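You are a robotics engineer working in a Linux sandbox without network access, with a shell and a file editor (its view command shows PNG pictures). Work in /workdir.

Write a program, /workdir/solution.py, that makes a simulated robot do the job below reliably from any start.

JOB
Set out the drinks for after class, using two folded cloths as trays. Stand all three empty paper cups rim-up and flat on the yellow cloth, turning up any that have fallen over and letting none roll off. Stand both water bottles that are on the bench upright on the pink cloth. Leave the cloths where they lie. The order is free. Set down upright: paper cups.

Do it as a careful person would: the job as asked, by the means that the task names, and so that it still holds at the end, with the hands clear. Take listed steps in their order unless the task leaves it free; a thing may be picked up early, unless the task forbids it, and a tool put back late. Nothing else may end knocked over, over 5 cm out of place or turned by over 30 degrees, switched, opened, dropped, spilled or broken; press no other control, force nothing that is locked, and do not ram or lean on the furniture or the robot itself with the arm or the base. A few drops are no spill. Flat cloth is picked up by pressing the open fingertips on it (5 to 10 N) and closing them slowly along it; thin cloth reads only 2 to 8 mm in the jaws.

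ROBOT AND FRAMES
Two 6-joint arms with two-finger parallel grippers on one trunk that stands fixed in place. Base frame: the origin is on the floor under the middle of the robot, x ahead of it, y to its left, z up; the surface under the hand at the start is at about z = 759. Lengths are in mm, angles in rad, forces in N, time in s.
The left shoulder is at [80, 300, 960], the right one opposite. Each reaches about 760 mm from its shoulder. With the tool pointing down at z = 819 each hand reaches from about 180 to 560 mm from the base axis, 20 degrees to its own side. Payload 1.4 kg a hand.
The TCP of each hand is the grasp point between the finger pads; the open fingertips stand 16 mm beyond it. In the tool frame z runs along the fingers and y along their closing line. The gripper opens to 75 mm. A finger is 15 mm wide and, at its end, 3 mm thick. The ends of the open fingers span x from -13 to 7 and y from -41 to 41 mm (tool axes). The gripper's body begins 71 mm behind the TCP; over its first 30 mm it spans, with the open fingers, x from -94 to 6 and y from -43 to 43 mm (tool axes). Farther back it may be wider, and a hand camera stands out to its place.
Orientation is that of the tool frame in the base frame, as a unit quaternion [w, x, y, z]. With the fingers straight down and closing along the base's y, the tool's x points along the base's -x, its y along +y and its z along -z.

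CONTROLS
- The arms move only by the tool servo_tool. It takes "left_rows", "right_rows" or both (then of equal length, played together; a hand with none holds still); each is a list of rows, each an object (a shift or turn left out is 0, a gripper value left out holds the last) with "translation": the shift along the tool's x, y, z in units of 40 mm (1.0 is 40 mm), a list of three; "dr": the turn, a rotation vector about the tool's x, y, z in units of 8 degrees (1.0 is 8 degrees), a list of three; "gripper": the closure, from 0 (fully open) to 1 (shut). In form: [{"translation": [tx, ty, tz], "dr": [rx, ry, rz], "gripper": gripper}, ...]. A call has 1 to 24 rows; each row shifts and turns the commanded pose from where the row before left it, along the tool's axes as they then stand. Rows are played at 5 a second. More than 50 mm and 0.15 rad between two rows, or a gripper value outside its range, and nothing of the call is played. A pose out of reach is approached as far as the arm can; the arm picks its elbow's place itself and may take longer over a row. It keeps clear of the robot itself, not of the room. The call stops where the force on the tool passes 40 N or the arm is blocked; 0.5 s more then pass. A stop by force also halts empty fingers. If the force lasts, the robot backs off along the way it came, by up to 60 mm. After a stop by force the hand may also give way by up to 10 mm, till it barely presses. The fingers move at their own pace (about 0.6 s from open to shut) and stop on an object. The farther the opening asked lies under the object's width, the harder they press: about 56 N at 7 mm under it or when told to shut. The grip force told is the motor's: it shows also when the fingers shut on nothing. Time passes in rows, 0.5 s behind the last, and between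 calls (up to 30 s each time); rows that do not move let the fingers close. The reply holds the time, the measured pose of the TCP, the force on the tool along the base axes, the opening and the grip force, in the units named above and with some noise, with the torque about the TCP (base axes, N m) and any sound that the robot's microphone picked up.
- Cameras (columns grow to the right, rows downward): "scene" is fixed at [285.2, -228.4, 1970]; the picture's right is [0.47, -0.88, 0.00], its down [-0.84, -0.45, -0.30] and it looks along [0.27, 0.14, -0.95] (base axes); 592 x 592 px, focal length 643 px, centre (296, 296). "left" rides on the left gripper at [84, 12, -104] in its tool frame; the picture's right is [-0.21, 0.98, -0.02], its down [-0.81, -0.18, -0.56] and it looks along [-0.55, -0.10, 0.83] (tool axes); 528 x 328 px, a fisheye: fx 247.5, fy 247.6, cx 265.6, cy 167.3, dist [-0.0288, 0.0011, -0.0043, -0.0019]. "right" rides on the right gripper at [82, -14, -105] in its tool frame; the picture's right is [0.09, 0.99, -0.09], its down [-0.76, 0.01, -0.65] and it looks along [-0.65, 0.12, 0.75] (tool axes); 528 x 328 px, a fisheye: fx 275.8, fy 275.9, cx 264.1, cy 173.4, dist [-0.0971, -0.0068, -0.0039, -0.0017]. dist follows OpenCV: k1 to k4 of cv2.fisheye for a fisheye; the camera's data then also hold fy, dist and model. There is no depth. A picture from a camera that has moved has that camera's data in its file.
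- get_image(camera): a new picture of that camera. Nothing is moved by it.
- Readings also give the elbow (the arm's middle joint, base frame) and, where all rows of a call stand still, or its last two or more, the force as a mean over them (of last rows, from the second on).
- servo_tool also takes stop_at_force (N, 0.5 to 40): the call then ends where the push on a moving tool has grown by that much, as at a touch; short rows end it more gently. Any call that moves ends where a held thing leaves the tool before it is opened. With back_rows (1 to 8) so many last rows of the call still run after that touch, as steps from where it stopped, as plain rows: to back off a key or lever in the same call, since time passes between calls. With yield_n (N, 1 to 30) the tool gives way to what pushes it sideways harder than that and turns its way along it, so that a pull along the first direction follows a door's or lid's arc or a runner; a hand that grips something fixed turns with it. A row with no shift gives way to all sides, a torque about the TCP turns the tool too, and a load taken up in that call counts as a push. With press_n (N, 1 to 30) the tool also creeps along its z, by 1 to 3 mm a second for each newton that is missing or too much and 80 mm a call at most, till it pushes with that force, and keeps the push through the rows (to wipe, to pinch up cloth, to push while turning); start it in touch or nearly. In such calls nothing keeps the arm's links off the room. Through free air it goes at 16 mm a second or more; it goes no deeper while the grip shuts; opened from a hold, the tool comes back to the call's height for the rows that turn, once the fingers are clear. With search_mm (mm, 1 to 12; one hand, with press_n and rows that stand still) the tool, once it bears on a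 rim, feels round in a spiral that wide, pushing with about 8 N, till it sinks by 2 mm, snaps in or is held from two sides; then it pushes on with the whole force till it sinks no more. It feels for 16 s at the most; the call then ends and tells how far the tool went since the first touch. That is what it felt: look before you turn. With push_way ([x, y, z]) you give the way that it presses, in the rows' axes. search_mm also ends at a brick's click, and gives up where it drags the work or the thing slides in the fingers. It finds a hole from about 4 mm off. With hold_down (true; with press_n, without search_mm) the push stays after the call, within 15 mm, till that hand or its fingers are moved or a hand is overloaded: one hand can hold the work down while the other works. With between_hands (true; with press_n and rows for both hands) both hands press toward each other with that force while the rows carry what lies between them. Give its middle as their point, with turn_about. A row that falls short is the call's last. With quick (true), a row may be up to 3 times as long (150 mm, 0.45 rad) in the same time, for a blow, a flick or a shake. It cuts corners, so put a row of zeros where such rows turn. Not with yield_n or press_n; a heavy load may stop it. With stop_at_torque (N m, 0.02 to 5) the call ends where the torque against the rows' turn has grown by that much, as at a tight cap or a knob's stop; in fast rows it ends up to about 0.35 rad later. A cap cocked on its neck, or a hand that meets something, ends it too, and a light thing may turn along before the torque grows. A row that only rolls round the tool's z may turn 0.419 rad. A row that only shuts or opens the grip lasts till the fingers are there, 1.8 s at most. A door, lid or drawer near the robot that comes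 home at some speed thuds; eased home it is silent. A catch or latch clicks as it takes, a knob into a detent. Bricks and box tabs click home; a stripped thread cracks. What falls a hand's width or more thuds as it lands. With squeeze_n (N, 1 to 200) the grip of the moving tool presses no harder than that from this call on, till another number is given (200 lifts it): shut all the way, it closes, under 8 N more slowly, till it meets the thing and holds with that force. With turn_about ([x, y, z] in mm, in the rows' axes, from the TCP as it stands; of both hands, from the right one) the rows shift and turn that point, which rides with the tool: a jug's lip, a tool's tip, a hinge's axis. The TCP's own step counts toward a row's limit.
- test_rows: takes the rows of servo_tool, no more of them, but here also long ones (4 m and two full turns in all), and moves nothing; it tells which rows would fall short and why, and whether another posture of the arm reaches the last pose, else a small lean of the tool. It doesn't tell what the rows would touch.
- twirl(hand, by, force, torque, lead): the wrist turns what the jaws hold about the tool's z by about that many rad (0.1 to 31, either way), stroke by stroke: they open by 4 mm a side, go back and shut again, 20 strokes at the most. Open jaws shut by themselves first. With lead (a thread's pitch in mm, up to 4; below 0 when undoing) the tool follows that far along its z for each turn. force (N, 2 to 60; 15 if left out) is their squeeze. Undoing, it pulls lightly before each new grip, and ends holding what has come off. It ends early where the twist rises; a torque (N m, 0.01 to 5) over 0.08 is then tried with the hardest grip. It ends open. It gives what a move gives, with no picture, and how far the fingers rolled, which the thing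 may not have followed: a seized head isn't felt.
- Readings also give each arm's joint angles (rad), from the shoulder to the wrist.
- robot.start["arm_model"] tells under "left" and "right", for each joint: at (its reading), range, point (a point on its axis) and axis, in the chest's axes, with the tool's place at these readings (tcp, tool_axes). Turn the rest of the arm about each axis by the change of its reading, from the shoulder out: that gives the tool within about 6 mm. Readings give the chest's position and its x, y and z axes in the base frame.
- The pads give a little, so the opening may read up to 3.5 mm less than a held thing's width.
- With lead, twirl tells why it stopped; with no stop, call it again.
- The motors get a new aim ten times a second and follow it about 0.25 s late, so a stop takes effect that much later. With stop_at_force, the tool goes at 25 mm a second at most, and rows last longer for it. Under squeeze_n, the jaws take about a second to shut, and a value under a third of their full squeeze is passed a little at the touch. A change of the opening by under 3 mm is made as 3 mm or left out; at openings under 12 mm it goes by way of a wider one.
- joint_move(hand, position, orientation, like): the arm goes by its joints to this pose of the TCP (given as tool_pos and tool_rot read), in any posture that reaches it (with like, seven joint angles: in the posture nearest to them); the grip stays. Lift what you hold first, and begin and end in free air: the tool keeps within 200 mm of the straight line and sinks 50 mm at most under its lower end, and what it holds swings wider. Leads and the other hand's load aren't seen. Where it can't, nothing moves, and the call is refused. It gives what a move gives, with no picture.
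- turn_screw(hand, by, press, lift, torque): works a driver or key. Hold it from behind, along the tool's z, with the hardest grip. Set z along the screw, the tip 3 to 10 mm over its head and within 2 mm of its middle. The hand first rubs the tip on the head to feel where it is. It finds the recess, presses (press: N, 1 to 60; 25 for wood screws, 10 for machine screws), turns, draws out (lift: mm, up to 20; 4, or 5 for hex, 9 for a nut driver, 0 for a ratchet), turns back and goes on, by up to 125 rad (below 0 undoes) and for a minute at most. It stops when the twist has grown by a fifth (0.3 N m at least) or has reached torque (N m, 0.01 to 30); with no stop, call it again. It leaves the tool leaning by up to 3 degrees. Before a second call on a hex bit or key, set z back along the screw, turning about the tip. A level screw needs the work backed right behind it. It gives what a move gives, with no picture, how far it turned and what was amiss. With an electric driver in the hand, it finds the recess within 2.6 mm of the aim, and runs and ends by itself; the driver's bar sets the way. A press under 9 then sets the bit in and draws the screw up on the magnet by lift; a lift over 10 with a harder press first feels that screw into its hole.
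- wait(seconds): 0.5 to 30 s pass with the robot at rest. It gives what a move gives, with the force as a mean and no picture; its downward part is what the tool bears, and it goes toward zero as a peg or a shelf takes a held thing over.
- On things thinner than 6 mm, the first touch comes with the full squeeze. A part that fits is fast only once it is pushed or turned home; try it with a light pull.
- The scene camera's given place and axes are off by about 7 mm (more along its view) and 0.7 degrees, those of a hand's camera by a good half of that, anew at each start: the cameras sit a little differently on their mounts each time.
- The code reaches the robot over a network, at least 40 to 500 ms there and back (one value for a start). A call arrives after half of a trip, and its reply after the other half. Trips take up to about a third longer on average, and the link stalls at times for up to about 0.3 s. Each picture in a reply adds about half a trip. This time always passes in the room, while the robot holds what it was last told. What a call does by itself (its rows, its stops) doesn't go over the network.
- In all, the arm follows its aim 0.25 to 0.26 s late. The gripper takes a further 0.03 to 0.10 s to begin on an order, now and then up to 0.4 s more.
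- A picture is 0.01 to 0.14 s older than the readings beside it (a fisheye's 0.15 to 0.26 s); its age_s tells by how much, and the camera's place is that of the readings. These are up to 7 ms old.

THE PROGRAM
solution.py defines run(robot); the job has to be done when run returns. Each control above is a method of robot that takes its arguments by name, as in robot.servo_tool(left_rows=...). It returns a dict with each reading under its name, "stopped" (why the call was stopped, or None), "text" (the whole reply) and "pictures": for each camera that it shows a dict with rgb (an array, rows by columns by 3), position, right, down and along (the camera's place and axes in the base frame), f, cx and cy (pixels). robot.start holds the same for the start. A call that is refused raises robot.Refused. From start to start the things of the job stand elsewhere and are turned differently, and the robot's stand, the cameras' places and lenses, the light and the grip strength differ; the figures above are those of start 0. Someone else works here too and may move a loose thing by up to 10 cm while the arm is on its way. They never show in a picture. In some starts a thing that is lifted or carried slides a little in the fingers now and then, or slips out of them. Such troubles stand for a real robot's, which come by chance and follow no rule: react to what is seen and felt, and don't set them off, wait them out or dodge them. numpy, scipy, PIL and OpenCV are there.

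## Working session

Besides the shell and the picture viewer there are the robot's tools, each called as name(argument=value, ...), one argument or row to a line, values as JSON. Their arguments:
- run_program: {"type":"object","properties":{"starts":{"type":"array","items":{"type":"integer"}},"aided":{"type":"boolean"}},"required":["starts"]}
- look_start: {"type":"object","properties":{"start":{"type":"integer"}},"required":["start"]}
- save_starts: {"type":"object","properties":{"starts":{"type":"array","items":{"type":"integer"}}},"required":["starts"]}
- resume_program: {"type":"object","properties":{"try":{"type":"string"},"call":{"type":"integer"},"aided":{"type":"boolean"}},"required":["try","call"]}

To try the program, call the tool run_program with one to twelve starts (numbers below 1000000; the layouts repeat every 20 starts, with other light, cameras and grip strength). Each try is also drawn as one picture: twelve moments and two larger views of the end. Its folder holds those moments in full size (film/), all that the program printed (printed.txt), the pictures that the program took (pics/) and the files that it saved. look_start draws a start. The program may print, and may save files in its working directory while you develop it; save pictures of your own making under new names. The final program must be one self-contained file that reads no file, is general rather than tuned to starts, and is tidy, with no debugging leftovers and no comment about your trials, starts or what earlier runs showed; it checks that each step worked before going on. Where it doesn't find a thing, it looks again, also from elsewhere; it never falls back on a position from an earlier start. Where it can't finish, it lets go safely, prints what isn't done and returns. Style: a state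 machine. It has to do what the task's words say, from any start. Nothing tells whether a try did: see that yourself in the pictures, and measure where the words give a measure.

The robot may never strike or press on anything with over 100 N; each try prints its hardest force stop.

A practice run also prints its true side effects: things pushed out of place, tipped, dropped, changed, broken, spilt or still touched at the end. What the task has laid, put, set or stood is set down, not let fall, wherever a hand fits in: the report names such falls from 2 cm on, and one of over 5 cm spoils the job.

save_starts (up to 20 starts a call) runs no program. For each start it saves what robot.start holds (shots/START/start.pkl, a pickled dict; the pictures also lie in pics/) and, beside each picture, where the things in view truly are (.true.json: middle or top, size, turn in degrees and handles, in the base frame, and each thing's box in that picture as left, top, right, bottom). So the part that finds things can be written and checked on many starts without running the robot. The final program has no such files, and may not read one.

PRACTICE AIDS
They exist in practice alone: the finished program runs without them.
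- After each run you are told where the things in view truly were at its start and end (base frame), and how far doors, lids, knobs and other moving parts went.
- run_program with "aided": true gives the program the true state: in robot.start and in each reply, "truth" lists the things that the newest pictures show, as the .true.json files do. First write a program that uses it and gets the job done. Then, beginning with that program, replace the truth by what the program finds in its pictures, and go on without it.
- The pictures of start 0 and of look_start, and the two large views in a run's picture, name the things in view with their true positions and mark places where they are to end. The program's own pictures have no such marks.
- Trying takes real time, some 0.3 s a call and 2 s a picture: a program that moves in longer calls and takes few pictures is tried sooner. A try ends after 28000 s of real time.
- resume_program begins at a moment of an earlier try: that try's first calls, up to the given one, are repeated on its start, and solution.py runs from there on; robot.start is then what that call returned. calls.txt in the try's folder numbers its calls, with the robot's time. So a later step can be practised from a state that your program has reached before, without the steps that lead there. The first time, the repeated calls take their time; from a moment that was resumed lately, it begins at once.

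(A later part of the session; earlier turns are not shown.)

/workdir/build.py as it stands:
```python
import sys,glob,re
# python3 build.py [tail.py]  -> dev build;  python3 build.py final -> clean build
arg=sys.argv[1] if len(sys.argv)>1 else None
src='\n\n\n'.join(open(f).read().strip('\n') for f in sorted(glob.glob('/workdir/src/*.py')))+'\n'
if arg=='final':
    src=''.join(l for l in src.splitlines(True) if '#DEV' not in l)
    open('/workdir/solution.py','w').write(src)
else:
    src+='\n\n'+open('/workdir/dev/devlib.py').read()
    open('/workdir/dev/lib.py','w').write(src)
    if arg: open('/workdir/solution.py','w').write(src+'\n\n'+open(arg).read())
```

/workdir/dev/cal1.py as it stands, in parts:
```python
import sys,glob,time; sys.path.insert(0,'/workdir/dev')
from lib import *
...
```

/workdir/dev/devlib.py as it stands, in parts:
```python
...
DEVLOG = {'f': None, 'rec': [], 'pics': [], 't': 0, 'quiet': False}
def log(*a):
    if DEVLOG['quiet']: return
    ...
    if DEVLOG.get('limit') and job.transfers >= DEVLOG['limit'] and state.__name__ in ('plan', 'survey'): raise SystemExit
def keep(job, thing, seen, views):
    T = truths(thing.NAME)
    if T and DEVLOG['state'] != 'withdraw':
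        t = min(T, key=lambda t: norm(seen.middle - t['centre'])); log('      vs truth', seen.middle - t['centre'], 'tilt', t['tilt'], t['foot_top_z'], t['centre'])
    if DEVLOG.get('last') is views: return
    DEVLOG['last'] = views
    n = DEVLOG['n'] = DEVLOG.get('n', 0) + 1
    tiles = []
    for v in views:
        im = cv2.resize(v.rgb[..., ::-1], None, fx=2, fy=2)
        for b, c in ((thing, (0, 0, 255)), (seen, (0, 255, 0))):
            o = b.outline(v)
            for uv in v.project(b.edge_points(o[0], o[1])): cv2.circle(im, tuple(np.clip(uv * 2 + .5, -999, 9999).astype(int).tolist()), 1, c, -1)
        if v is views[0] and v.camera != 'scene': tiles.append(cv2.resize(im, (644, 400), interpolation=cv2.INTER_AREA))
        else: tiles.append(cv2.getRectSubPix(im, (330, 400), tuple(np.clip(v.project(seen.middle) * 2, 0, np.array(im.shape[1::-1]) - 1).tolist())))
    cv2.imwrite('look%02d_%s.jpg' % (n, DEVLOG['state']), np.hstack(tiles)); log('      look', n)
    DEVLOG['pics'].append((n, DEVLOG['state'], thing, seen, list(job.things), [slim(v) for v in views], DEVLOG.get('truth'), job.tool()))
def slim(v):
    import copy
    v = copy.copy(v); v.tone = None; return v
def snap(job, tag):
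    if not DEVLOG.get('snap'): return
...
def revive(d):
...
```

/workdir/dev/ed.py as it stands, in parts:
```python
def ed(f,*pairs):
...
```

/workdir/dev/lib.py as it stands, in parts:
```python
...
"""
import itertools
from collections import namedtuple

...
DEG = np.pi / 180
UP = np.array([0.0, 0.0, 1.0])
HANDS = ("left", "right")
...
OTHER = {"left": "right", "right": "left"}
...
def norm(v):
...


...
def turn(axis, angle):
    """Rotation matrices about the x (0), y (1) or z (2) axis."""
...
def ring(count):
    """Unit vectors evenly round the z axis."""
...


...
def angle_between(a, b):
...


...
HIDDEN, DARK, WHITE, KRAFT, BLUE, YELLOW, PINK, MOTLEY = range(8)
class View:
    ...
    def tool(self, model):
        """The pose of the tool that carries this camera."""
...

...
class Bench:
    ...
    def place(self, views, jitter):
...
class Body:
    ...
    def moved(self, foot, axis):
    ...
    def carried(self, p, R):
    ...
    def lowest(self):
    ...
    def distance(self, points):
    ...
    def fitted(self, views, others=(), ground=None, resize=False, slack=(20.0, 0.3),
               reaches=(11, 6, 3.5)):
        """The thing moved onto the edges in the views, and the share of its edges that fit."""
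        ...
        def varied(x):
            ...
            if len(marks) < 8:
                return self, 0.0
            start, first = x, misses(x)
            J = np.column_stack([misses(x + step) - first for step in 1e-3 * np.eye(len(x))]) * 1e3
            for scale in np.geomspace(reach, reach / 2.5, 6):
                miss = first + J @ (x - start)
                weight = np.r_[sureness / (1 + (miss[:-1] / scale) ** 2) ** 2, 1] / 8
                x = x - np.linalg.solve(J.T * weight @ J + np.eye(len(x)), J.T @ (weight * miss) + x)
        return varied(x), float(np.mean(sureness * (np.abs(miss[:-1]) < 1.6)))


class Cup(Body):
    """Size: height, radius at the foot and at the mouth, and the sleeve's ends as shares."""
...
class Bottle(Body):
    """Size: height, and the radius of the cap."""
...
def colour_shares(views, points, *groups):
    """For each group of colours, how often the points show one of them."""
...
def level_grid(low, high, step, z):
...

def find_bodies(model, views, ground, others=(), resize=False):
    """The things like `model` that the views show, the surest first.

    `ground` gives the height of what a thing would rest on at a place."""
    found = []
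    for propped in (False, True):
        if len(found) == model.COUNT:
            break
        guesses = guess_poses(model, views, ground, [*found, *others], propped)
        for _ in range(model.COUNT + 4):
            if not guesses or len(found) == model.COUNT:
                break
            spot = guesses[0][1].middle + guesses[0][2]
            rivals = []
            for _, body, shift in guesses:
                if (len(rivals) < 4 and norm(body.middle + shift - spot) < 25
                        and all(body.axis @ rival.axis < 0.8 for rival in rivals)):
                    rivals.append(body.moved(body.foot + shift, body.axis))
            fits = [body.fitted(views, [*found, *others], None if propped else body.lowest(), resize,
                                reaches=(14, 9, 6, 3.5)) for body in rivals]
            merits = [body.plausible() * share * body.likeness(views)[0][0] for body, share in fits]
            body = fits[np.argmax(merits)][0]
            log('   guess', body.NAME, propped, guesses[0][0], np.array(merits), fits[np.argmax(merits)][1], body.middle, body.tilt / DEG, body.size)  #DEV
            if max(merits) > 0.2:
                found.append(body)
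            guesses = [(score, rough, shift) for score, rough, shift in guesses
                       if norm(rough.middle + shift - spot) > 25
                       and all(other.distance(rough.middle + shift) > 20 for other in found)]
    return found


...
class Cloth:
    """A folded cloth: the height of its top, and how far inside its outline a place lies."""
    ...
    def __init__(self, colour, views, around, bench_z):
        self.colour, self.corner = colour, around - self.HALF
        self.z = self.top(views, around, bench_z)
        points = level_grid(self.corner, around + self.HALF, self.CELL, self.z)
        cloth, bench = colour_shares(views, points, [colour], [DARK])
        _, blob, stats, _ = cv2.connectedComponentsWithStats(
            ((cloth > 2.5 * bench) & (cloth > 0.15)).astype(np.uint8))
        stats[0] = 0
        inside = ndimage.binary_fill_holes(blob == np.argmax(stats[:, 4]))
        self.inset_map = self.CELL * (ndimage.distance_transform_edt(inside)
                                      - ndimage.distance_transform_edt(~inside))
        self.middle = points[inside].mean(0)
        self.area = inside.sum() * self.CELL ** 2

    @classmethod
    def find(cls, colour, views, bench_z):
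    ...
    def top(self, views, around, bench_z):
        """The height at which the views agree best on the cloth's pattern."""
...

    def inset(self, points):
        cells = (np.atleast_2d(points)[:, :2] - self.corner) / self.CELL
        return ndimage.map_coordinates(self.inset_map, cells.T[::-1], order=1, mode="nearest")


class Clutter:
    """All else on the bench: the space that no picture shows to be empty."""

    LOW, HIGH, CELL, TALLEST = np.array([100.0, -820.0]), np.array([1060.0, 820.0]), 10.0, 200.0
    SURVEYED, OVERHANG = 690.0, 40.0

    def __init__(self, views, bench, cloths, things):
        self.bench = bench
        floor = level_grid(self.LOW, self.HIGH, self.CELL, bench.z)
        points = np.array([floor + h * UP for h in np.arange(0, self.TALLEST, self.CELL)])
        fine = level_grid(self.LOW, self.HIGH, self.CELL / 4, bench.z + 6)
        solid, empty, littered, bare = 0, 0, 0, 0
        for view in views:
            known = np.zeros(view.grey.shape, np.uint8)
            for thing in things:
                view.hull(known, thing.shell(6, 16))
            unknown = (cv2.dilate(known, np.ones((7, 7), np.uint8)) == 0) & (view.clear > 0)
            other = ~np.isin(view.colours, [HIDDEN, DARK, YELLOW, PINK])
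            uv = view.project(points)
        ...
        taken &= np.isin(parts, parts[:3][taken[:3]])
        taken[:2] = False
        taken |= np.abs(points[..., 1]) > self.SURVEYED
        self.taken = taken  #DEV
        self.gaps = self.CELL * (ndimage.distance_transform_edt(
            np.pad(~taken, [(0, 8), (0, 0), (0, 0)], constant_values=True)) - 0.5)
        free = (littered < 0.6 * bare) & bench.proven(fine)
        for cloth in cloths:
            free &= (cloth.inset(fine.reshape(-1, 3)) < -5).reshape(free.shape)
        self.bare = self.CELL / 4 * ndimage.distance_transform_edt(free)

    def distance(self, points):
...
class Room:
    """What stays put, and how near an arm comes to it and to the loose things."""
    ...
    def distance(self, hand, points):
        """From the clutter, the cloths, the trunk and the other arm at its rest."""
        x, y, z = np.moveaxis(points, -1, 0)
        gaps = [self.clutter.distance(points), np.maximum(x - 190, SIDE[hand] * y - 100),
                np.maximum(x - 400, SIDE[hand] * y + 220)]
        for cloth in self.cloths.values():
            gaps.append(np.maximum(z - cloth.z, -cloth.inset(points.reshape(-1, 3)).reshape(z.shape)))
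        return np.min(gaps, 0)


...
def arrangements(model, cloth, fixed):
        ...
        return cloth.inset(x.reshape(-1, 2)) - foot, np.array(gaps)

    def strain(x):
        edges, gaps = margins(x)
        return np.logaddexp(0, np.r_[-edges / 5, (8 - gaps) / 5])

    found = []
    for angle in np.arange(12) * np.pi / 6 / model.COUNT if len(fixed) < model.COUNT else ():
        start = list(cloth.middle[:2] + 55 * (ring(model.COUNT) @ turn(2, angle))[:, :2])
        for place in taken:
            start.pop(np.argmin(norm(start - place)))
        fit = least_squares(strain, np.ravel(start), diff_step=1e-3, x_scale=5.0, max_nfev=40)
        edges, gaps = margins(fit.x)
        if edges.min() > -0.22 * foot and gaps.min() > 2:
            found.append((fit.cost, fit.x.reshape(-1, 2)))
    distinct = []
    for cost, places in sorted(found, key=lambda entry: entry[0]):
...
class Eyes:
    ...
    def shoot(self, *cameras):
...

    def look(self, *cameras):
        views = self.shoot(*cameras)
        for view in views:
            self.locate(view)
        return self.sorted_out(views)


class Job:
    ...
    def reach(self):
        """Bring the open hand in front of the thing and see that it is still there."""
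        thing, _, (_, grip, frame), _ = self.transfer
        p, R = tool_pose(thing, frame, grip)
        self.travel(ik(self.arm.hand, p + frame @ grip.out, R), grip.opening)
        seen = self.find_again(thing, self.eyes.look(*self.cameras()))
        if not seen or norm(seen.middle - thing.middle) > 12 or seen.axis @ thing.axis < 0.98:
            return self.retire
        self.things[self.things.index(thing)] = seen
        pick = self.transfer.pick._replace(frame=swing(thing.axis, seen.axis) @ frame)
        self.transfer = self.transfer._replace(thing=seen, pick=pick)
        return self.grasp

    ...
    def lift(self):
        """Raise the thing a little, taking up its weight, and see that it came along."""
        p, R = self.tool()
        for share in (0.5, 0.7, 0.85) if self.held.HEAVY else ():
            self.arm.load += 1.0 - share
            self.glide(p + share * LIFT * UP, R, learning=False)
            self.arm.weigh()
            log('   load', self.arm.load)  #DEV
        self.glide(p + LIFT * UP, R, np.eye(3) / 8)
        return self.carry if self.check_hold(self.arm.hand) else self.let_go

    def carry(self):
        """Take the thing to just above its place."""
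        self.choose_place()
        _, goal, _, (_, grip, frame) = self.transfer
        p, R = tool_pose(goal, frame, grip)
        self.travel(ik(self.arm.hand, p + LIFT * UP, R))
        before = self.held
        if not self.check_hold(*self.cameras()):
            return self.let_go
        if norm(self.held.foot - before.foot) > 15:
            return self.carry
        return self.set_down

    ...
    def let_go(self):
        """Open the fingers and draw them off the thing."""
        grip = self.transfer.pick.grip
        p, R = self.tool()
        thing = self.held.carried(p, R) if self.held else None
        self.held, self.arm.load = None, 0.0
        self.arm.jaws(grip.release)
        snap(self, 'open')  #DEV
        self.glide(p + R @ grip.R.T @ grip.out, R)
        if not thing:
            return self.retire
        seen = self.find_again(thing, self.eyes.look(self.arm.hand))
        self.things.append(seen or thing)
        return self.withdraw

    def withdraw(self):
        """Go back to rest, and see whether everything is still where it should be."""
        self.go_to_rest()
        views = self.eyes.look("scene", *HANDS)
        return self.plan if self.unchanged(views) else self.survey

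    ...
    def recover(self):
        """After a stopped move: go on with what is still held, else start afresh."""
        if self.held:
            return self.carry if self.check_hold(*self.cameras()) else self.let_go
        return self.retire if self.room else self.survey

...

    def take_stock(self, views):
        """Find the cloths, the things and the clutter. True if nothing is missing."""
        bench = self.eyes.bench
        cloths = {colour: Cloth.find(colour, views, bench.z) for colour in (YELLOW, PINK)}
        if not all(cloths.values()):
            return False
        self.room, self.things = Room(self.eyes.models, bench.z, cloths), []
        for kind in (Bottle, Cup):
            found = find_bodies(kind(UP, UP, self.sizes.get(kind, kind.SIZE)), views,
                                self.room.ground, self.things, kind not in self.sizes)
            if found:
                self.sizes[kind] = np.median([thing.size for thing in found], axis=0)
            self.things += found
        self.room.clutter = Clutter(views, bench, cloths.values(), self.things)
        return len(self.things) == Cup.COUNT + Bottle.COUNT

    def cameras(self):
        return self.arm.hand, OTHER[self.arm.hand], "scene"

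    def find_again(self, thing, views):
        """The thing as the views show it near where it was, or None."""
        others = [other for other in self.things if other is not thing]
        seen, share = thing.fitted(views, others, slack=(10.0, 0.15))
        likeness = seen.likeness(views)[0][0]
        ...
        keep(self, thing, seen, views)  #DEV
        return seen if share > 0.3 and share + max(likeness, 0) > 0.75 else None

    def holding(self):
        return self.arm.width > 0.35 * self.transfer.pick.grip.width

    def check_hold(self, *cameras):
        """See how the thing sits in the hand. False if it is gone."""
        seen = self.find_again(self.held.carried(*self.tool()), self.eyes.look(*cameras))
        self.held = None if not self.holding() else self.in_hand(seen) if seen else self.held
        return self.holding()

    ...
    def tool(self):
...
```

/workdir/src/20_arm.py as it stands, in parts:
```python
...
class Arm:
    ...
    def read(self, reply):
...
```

View /workdir/my/a.png

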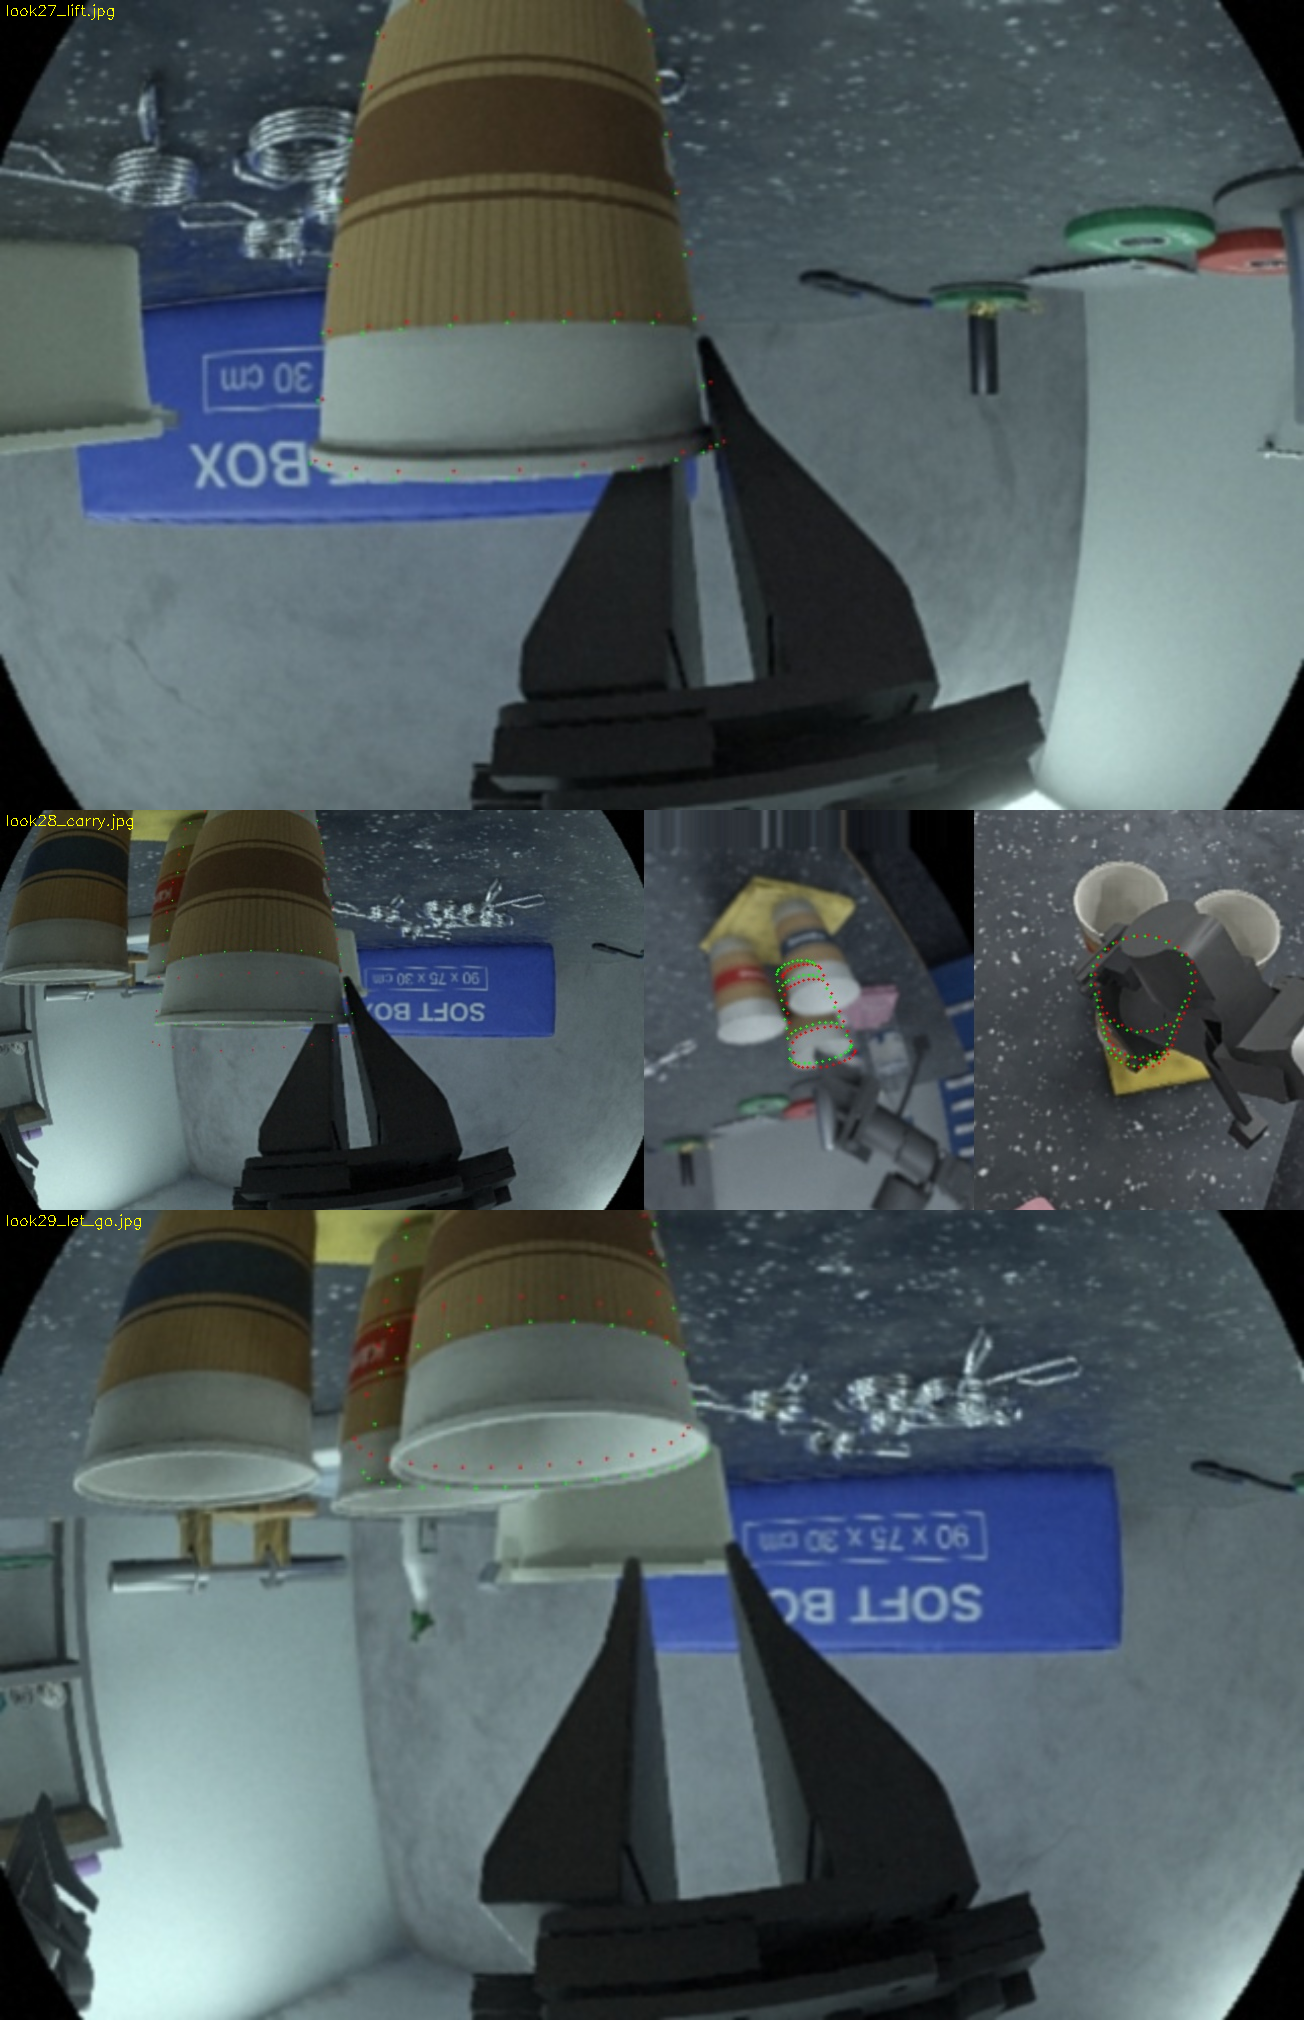

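```bash
cd /workdir && cat dev/ed.py
cat > /tmp/e1.py <<'E'
import sys; sys.path.insert(0,'/workdir/dev')
from ed import ed
ed('60',
'''        self.colour, self.corner = colour, around - self.HALF
        self.z = self.top(views, around, bench_z)
        points = level_grid(self.corner, around + self.HALF, self.CELL, self.z)
''','''        self.colour = colour
        self.z = self.top(views, around, bench_z)
        points = level_grid(around - self.HALF, around + self.HALF, self.CELL, self.z)
''',
'''        self.middle = points[inside].mean(0)
        self.area = inside.sum() * self.CELL ** 2
''','''        self.middle, self.angle = points[inside].mean(0)[:2], 0.0
        self.corner = around - self.HALF - self.middle
''',
'''    def inset(self, points):
        cells = (np.atleast_2d(points)[:, :2] - self.corner) / self.CELL
        return ndimage.map_coordinates(self.inset_map, cells.T[::-1], order=1, mode="nearest")
''','''    def inset(self, points):
        own = (np.atleast_2d(points)[..., :2] - self.middle) @ turn(2, self.angle)[:2, :2]
        cells = np.moveaxis((own - self.corner) / self.CELL, -1, 0)
        return ndimage.map_coordinates(self.inset_map, cells[::-1], order=1, mode="nearest")

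    def followed(self, views):
        """The cloth where the views show it now: itself, unless it has been moved."""
        step, half, reach = 3.0, 120, 111
        points = level_grid(self.middle - half - reach, self.middle + half + reach, step, self.z)
        shown = np.subtract(*colour_shares(views, points, [self.colour], [DARK])).astype(np.float32)
        near = level_grid(self.middle - half, self.middle + half, step, self.z)
        best, most = self, shown[self.inset(points) > 0].sum() + 900 / step ** 2
        for angle in np.arange(-90, 90, 3) * DEG:
            other = copy.copy(self)
            other.angle += angle
            fit = cv2.matchTemplate(shown, (other.inset(near) > 0).astype(np.float32), cv2.TM_CCORR)
            _, score, _, cell = cv2.minMaxLoc(fit)
            if score > most:
                other.middle = self.middle + step * np.array(cell) - reach
                best, most = other, score
        if best is not self: log('   CLOTH MOVED', self.colour, best.middle - self.middle, (best.angle - self.angle) / DEG)  #DEV
        return best
''',
'''(cloth.inset(fine.reshape(-1, 3)) < -5).reshape(free.shape)''','''cloth.inset(fine) < -5''',
'''-cloth.inset(points.reshape(-1, 3)).reshape(z.shape)''','''-cloth.inset(points)''')
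ed('10','import itertools\n','import copy\nimport itertools\n')
ed('70','cloth.middle[:2] + 55','cloth.middle + 55')
ed('50',
'''def find_bodies(model, views, ground, others=(), resize=False):
    """The things like `model` that the views show, the surest first.

    `ground` gives the height of what a thing would rest on at a place."""
    found = []
    for propped in (False, True):
        if len(found) == model.COUNT:
            break
''','''def find_bodies(model, views, ground, others, resize=False):
    """The things like `model` that the views show besides the others, the surest first.

    `ground` gives the height of what a thing would rest on at a place."""
    found, missing = [], model.COUNT - sum(type(other) is type(model) for other in others)
    for propped in (False, True):
        if len(found) == missing:
            break
''',
'''            if not guesses or len(found) == model.COUNT:''','''            if not guesses or len(found) == missing:''',
'''            if max(merits) > 0.2:
''','''            if max(merits) > 0.2 and all(other.distance(body.middle) > 10
                                         for other in [*found, *others]):
''')
ed('80',
('''    def take_stock(self, views):''','''    def cameras(self):'''),
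'''    def take_stock(self, views):
        """Find the cloths, the things and the clutter. True if nothing is missing."""
        bench = self.eyes.bench
        cloths = {colour: self.room.cloths[colour].followed(views) if self.room
                  else Cloth.find(colour, views, bench.z) for colour in (YELLOW, PINK)}
        if not all(cloths.values()):
            return False
        self.room = Room(self.eyes.models, bench.z, cloths)
        self.things = [seen for seen in [self.find_again(thing, views, sure=True)
                                         for thing in self.things] if seen]
        for kind in (Bottle, Cup):
            found = find_bodies(kind(UP, UP, self.sizes.get(kind, kind.SIZE)), views,
                                self.room.ground, self.things, kind not in self.sizes)
            if found:
                self.sizes[kind] = np.median([thing.size for thing in found], axis=0)
            self.things += found
        self.room.clutter = Clutter(views, bench, cloths.values(), self.things)
        stock(self, views)  #DEV
        return len(self.things) == Cup.COUNT + Bottle.COUNT

''',
('''    def find_again(self, thing, views):''','''    def holding(self):'''),
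'''    def find_again(self, thing, views, guesses=None, sure=False):
        """The thing as the views show it near where it was, or None."""
        others = [other for other in self.things if other is not thing]
        seen, share = thing.fitted(views, others, slack=(10.0, 0.15))
        first = share  #DEV
        if share < 0.75:
            guesses = guesses or [thing.carried(shift, np.eye(3)) for shift in 12 * ring(6)]
            rough, _ = max((guess.fitted(views, others, slack=(10.0, 0.15)) for guess in guesses),
                           key=lambda fit: fit[1])
            better = rough.fitted(views, others, slack=(10.0, 0.15), reaches=(6, 3.5))
            if better[1] > share + 0.07:
                seen, share = better
        likeness = max(seen.likeness(views)[0][0], 0)
        log('   again', thing.NAME, seen.middle - thing.middle, angle_between(seen.axis, thing.axis) / DEG, 'tilt', seen.tilt / DEG, 'low', seen.lowest() - self.room.z, 'share', first, share, 'like', likeness)  #DEV
        keep(self, thing, seen, views)  #DEV
        if sure:
            return seen if share * likeness > 0.3 else None
        return seen if share > 0.3 and share + likeness > 0.75 else None

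''',
'''        seen = self.find_again(self.held.carried(*self.tool()), self.eyes.look(*cameras))
''','''        views = self.eyes.look(*cameras)
        p, R = self.tool()
        slid = [self.held.carried(p - sunk * UP, R @ turn(1, angle * DEG))
                for sunk in (0, 7) for angle in range(-28, 29, 7)]
        seen = self.find_again(self.held.carried(p, R), views, slid)
''')
E
python3 /tmp/e1.py
cat >> dev/devlib.py <<'E'
def stock(job, views):
    log('   STOCK', [(t.NAME[0], *np.round(t.middle).astype(int).tolist(), round(t.tilt / DEG)) for t in job.things])
    if DEVLOG.get('stock'): DEVLOG['pics'].append((-job.surveys, 'stock', None, None, list(job.things), [slim(v) for v in views], None, None))
E
python3 - <<'E'
s=open('/workdir/dev/devlib.py').read()
s=s.replace("def keep(job, thing, seen, views):\n","def keep(job, thing, seen, views):\n    if len(views) > 4 or DEVLOG['f'] is None: return\n")
open('/workdir/dev/devlib.py','w').write(s)
E
python3 build.py; sed -n '/^def revive/,/^def stock/p' dev/devlib.py; cat mk.sh; head -20 dev/cal1.py
```

```text
def ed(f,*pairs):
    import glob
    f=glob.glob('/workdir/src/%s*'%f)[0] if f[0].isdigit() else f
    s=open(f).read()
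    for a,b in zip(pairs[::2],pairs[1::2]):
        if isinstance(a,tuple):
            i=s.index(a[0]); j=s.index(a[1],i+1) if a[1] else len(s); s=s[:i]+b+s[j:]
        else:
            assert s.count(a)==1,(s.count(a),a); s=s.replace(a,b)
    open(f,'w').write(s)
def revive(d):
    import gzip
    def back(o):
        if isinstance(o, dict): return {k: back(v) for k, v in o.items()}
        if isinstance(o, list): return [back(v) for v in o]
        if isinstance(o, tuple):
            if o[0] == '__S': return Stance(*o[1])
            x = object.__new__(globals()[o[1]]); x.__dict__.update(back(o[2])); return x
        return o
    J = back(pickle.load(gzip.open(d + '/job.pkl.gz')))
    for e in J['pics']:
        for v in e[5]: v.classify(J['greys'][v.camera], J['room'].z)
    return J
def stock(job, views):
#!/bin/bash
# ./mk.sh "dict(snap=1,limit=3)"
cd /workdir; python3 build.py dev/tail_job.py; echo "OPTS=${1:-dict()}" >> solution.py; python3 -c "import ast;ast.parse(open('/workdir/solution.py').read())"
import sys,glob,time; sys.path.insert(0,'/workdir/dev')
from lib import *
def runs(): return sorted(glob.glob('/workdir/runs/00[789]_start*'),key=lambda s:int(s.split('start')[1]))
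def load(d):
    P,_=pickle.load(open(d+'/survey.pkl','rb')); V=[]; truth={}
    for e in P:
        v=View(e['cam'],e['pic'],{h:Stance(s[0],s[1],s[3],s[2]) for h,s in e['state'].items()}); v.tag=e['tag']; V.append(v)
        for t in e['truth'] or []:
            c=t.get('centre',t.get('top'))
            if c is not None: truth[(t['name'],round(c[0]/30),round(c[1]/30))]=t
    return V,list(truth.values())
def ready(d):
    if isinstance(d,int): d=[x for x in runs() if x.endswith('start%d'%d)][0]
    M,B,V,truth=pickle.load(open(d+'/cal.pkl','rb')); V=[v for v in V if v.tag not in(10,'near')]
    for c in ('left','right','scene'):
        U=[v for v in V if v.camera==c]; g=np.median([v.bench_colour(B.z) for v in U],0)
        for v in U: v.classify(g,B.z)
    return M,B,V,truth
PAL=np.array([[0,0,0],[70,70,70],[255,255,255],[60,140,220],[255,80,0],[0,255,255],[200,120,255],[0,0,200]],np.uint8)
def sheet(T,n,name='a'):
```

```bash
cd /workdir && cat > dev/again1.py <<'E'
import sys,glob; sys.path.insert(0,'/workdir/dev')
from cal1 import *
DEVLOG['quiet']=True
for d in sorted(sum([glob.glob('/workdir/runs/'+a) for a in sys.argv[1:]],[])):
    J=revive(d); job=object.__new__(Job); job.room=J['room']; E=[]
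    for n,state,thing,seen,things,views,truth,tool in J['pics']:
        if state not in('lift','carry','let_go','reach'): continue
        job.things=[t for t in things if norm(t.middle-thing.middle)>1]; g=None; t0=time.time()
        if state in('lift','carry'):
            p,R=tool; held=thing.carried(-R.T@p,R.T)
            g=[held.carried(p-sunk*UP,R@turn(1,a*DEG)) for sunk in(0,7) for a in range(-28,29,7)]
        s=job.find_again(thing,views,g)
        T=[t for t in truth or [] if t['name'].endswith(thing.NAME)]
        if s is None: print(d[-8:],n,state,'none'); continue
        if not T: continue
        t=min(T,key=lambda t:norm(s.middle-t['centre'])); e=s.middle-t['centre']; E.append(norm(e))
        if norm(e)>3 or norm(s.middle-seen.middle)>.5 or abs(s.tilt/DEG-t['tilt'])>2.5: print(d[-8:],n,state,thing.NAME,'err',e.round(1),'old',(seen.middle-t['centre']).round(1),'tilt %.1f'%(s.tilt/DEG),t['tilt'],'%.2fs'%(time.time()-t0))
    print(d,len(E),np.percentile(E,[50,90,100]))
E
python3 dev/again1.py '013*'
```

```text
3_start0 7 lift none
3_start0 12 lift cup err [  1.4  -0.  -18.6] old [-2.2 -3.3 -1.6] tilt 110.1 82 0.13s
3_start0 13 carry cup err [ 4.2 -0.7  0.5] old [ 4.2 -0.7  0.5] tilt 83.5 83 0.29s
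/workdir/runs/013_start0 23 [ 1.32  2.76 18.67]
3_start1 7 lift cup err [-2.1  2.3  2.7] old [-2.1  2.3  2.7] tilt 2.0 1 0.01s
3_start1 17 lift bottle err [5.1 5.  2.5] old [-2.8  2.   0.6] tilt 5.8 1 0.05s
3_start1 18 carry none
/workdir/runs/013_start1 19 [1.31 3.11 7.58]
_start13 2 lift bottle err [-4.3 -0.3  1.5] old [-4.3 -0.3  1.5] tilt 0.5 0 0.01s
_start13 7 lift bottle err [ 5.1 -8.5  2.5] old [-4.2 -2.3  1.1] tilt 6.0 1 0.04s
_start13 9 let_go bottle err [-1.7 -3.   1.7] old [-1.7 -3.   1.7] tilt 2.9 0 0.00s
_start13 22 lift cup err [-0.3 -0.8 -2.1] old [-0.3 -0.8 -2.1] tilt 4.1 1 0.01s
_start13 28 carry cup err [-0.8  0.1 -2.1] old [-5.2  1.8 -5.1] tilt 5.7 8 0.26s
_start13 29 let_go cup err [ 1.1 -0.8 -0.4] old [-12.5   5.1   2.6] tilt 2.8 3 0.05s
/workdir/runs/013_start13 24 [ 1.86  3.53 10.27]
3_start2 2 lift cup err [-0.5  3.1  1.3] old [-0.5  3.1  1.3] tilt 1.3 1 0.01s
3_start2 7 lift none
3_start2 8 carry cup err [2.3 0.2 0.4] old [-1.   2.5  7.3] tilt 104.4 104 0.27s
3_start2 18 carry bottle err [0.9 2.1 3.1] old [0.9 2.1 3.1] tilt 1.0 1 0.01s
3_start2 22 lift bottle err [0.5 2.2 2.6] old [0.5 2.2 2.6] tilt 0.8 1 0.01s
3_start2 23 carry bottle err [0.3 1.7 2.6] old [0.3 1.7 2.6] tilt 2.1 0 0.01s
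3_start2 24 let_go bottle err [ 1.5  3.4 -0.7] old [ 1.5  3.4 -0.7] tilt 1.3 1 0.00s
/workdir/runs/013_start2 19 [2.62 3.49 3.85]
```

```bash
cd /workdir && cat > /tmp/e2.py <<'E'
import sys; sys.path.insert(0,'/workdir/dev')
from ed import ed
ed('50','''        return varied(x), float(np.mean(sureness * (np.abs(miss[:-1]) < 1.6)))''',
'''        return varied(x), float(np.sum(sureness * (np.abs(miss[:-1]) < 1.6)) / (len(marks) + 5))''')
ed('80','''    def look(self, *cameras):
        views = self.shoot(*cameras)
''','''    def look(self, hand):
        """A picture from each camera, the one on this hand last."""
        views = self.shoot("scene", OTHER[hand], hand)
''',
'self.eyes.look(*self.cameras()))\n        if not seen or norm(seen.middle - thing.middle) > 12','self.eyes.look(self.arm.hand))\n        if not seen or norm(seen.middle - thing.middle) > 12',
'self.check_hold(self.arm.hand)','self.check_hold()',
'if not self.check_hold(*self.cameras()):','if not self.check_hold():',
'self.eyes.look("scene", *HANDS)','self.eyes.look(self.arm.hand)',
'self.carry if self.check_hold(*self.cameras())','self.carry if self.check_hold()',
'''    def cameras(self):
        return self.arm.hand, OTHER[self.arm.hand], "scene"

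''','',
'def check_hold(self, *cameras):','def check_hold(self):',
'views = self.eyes.look(*cameras)','views = self.eyes.look(self.arm.hand)',
'if share < 0.75:','if share < 0.72:')
ed('dev/devlib.py','''    for v in views:
        im = cv2''','''    views = views[::-1]
    for v in views:
        im = cv2''')
E
python3 /tmp/e2.py; ./mk.sh "dict(limit=14,stock=1)"
```

```text
(no output)
```

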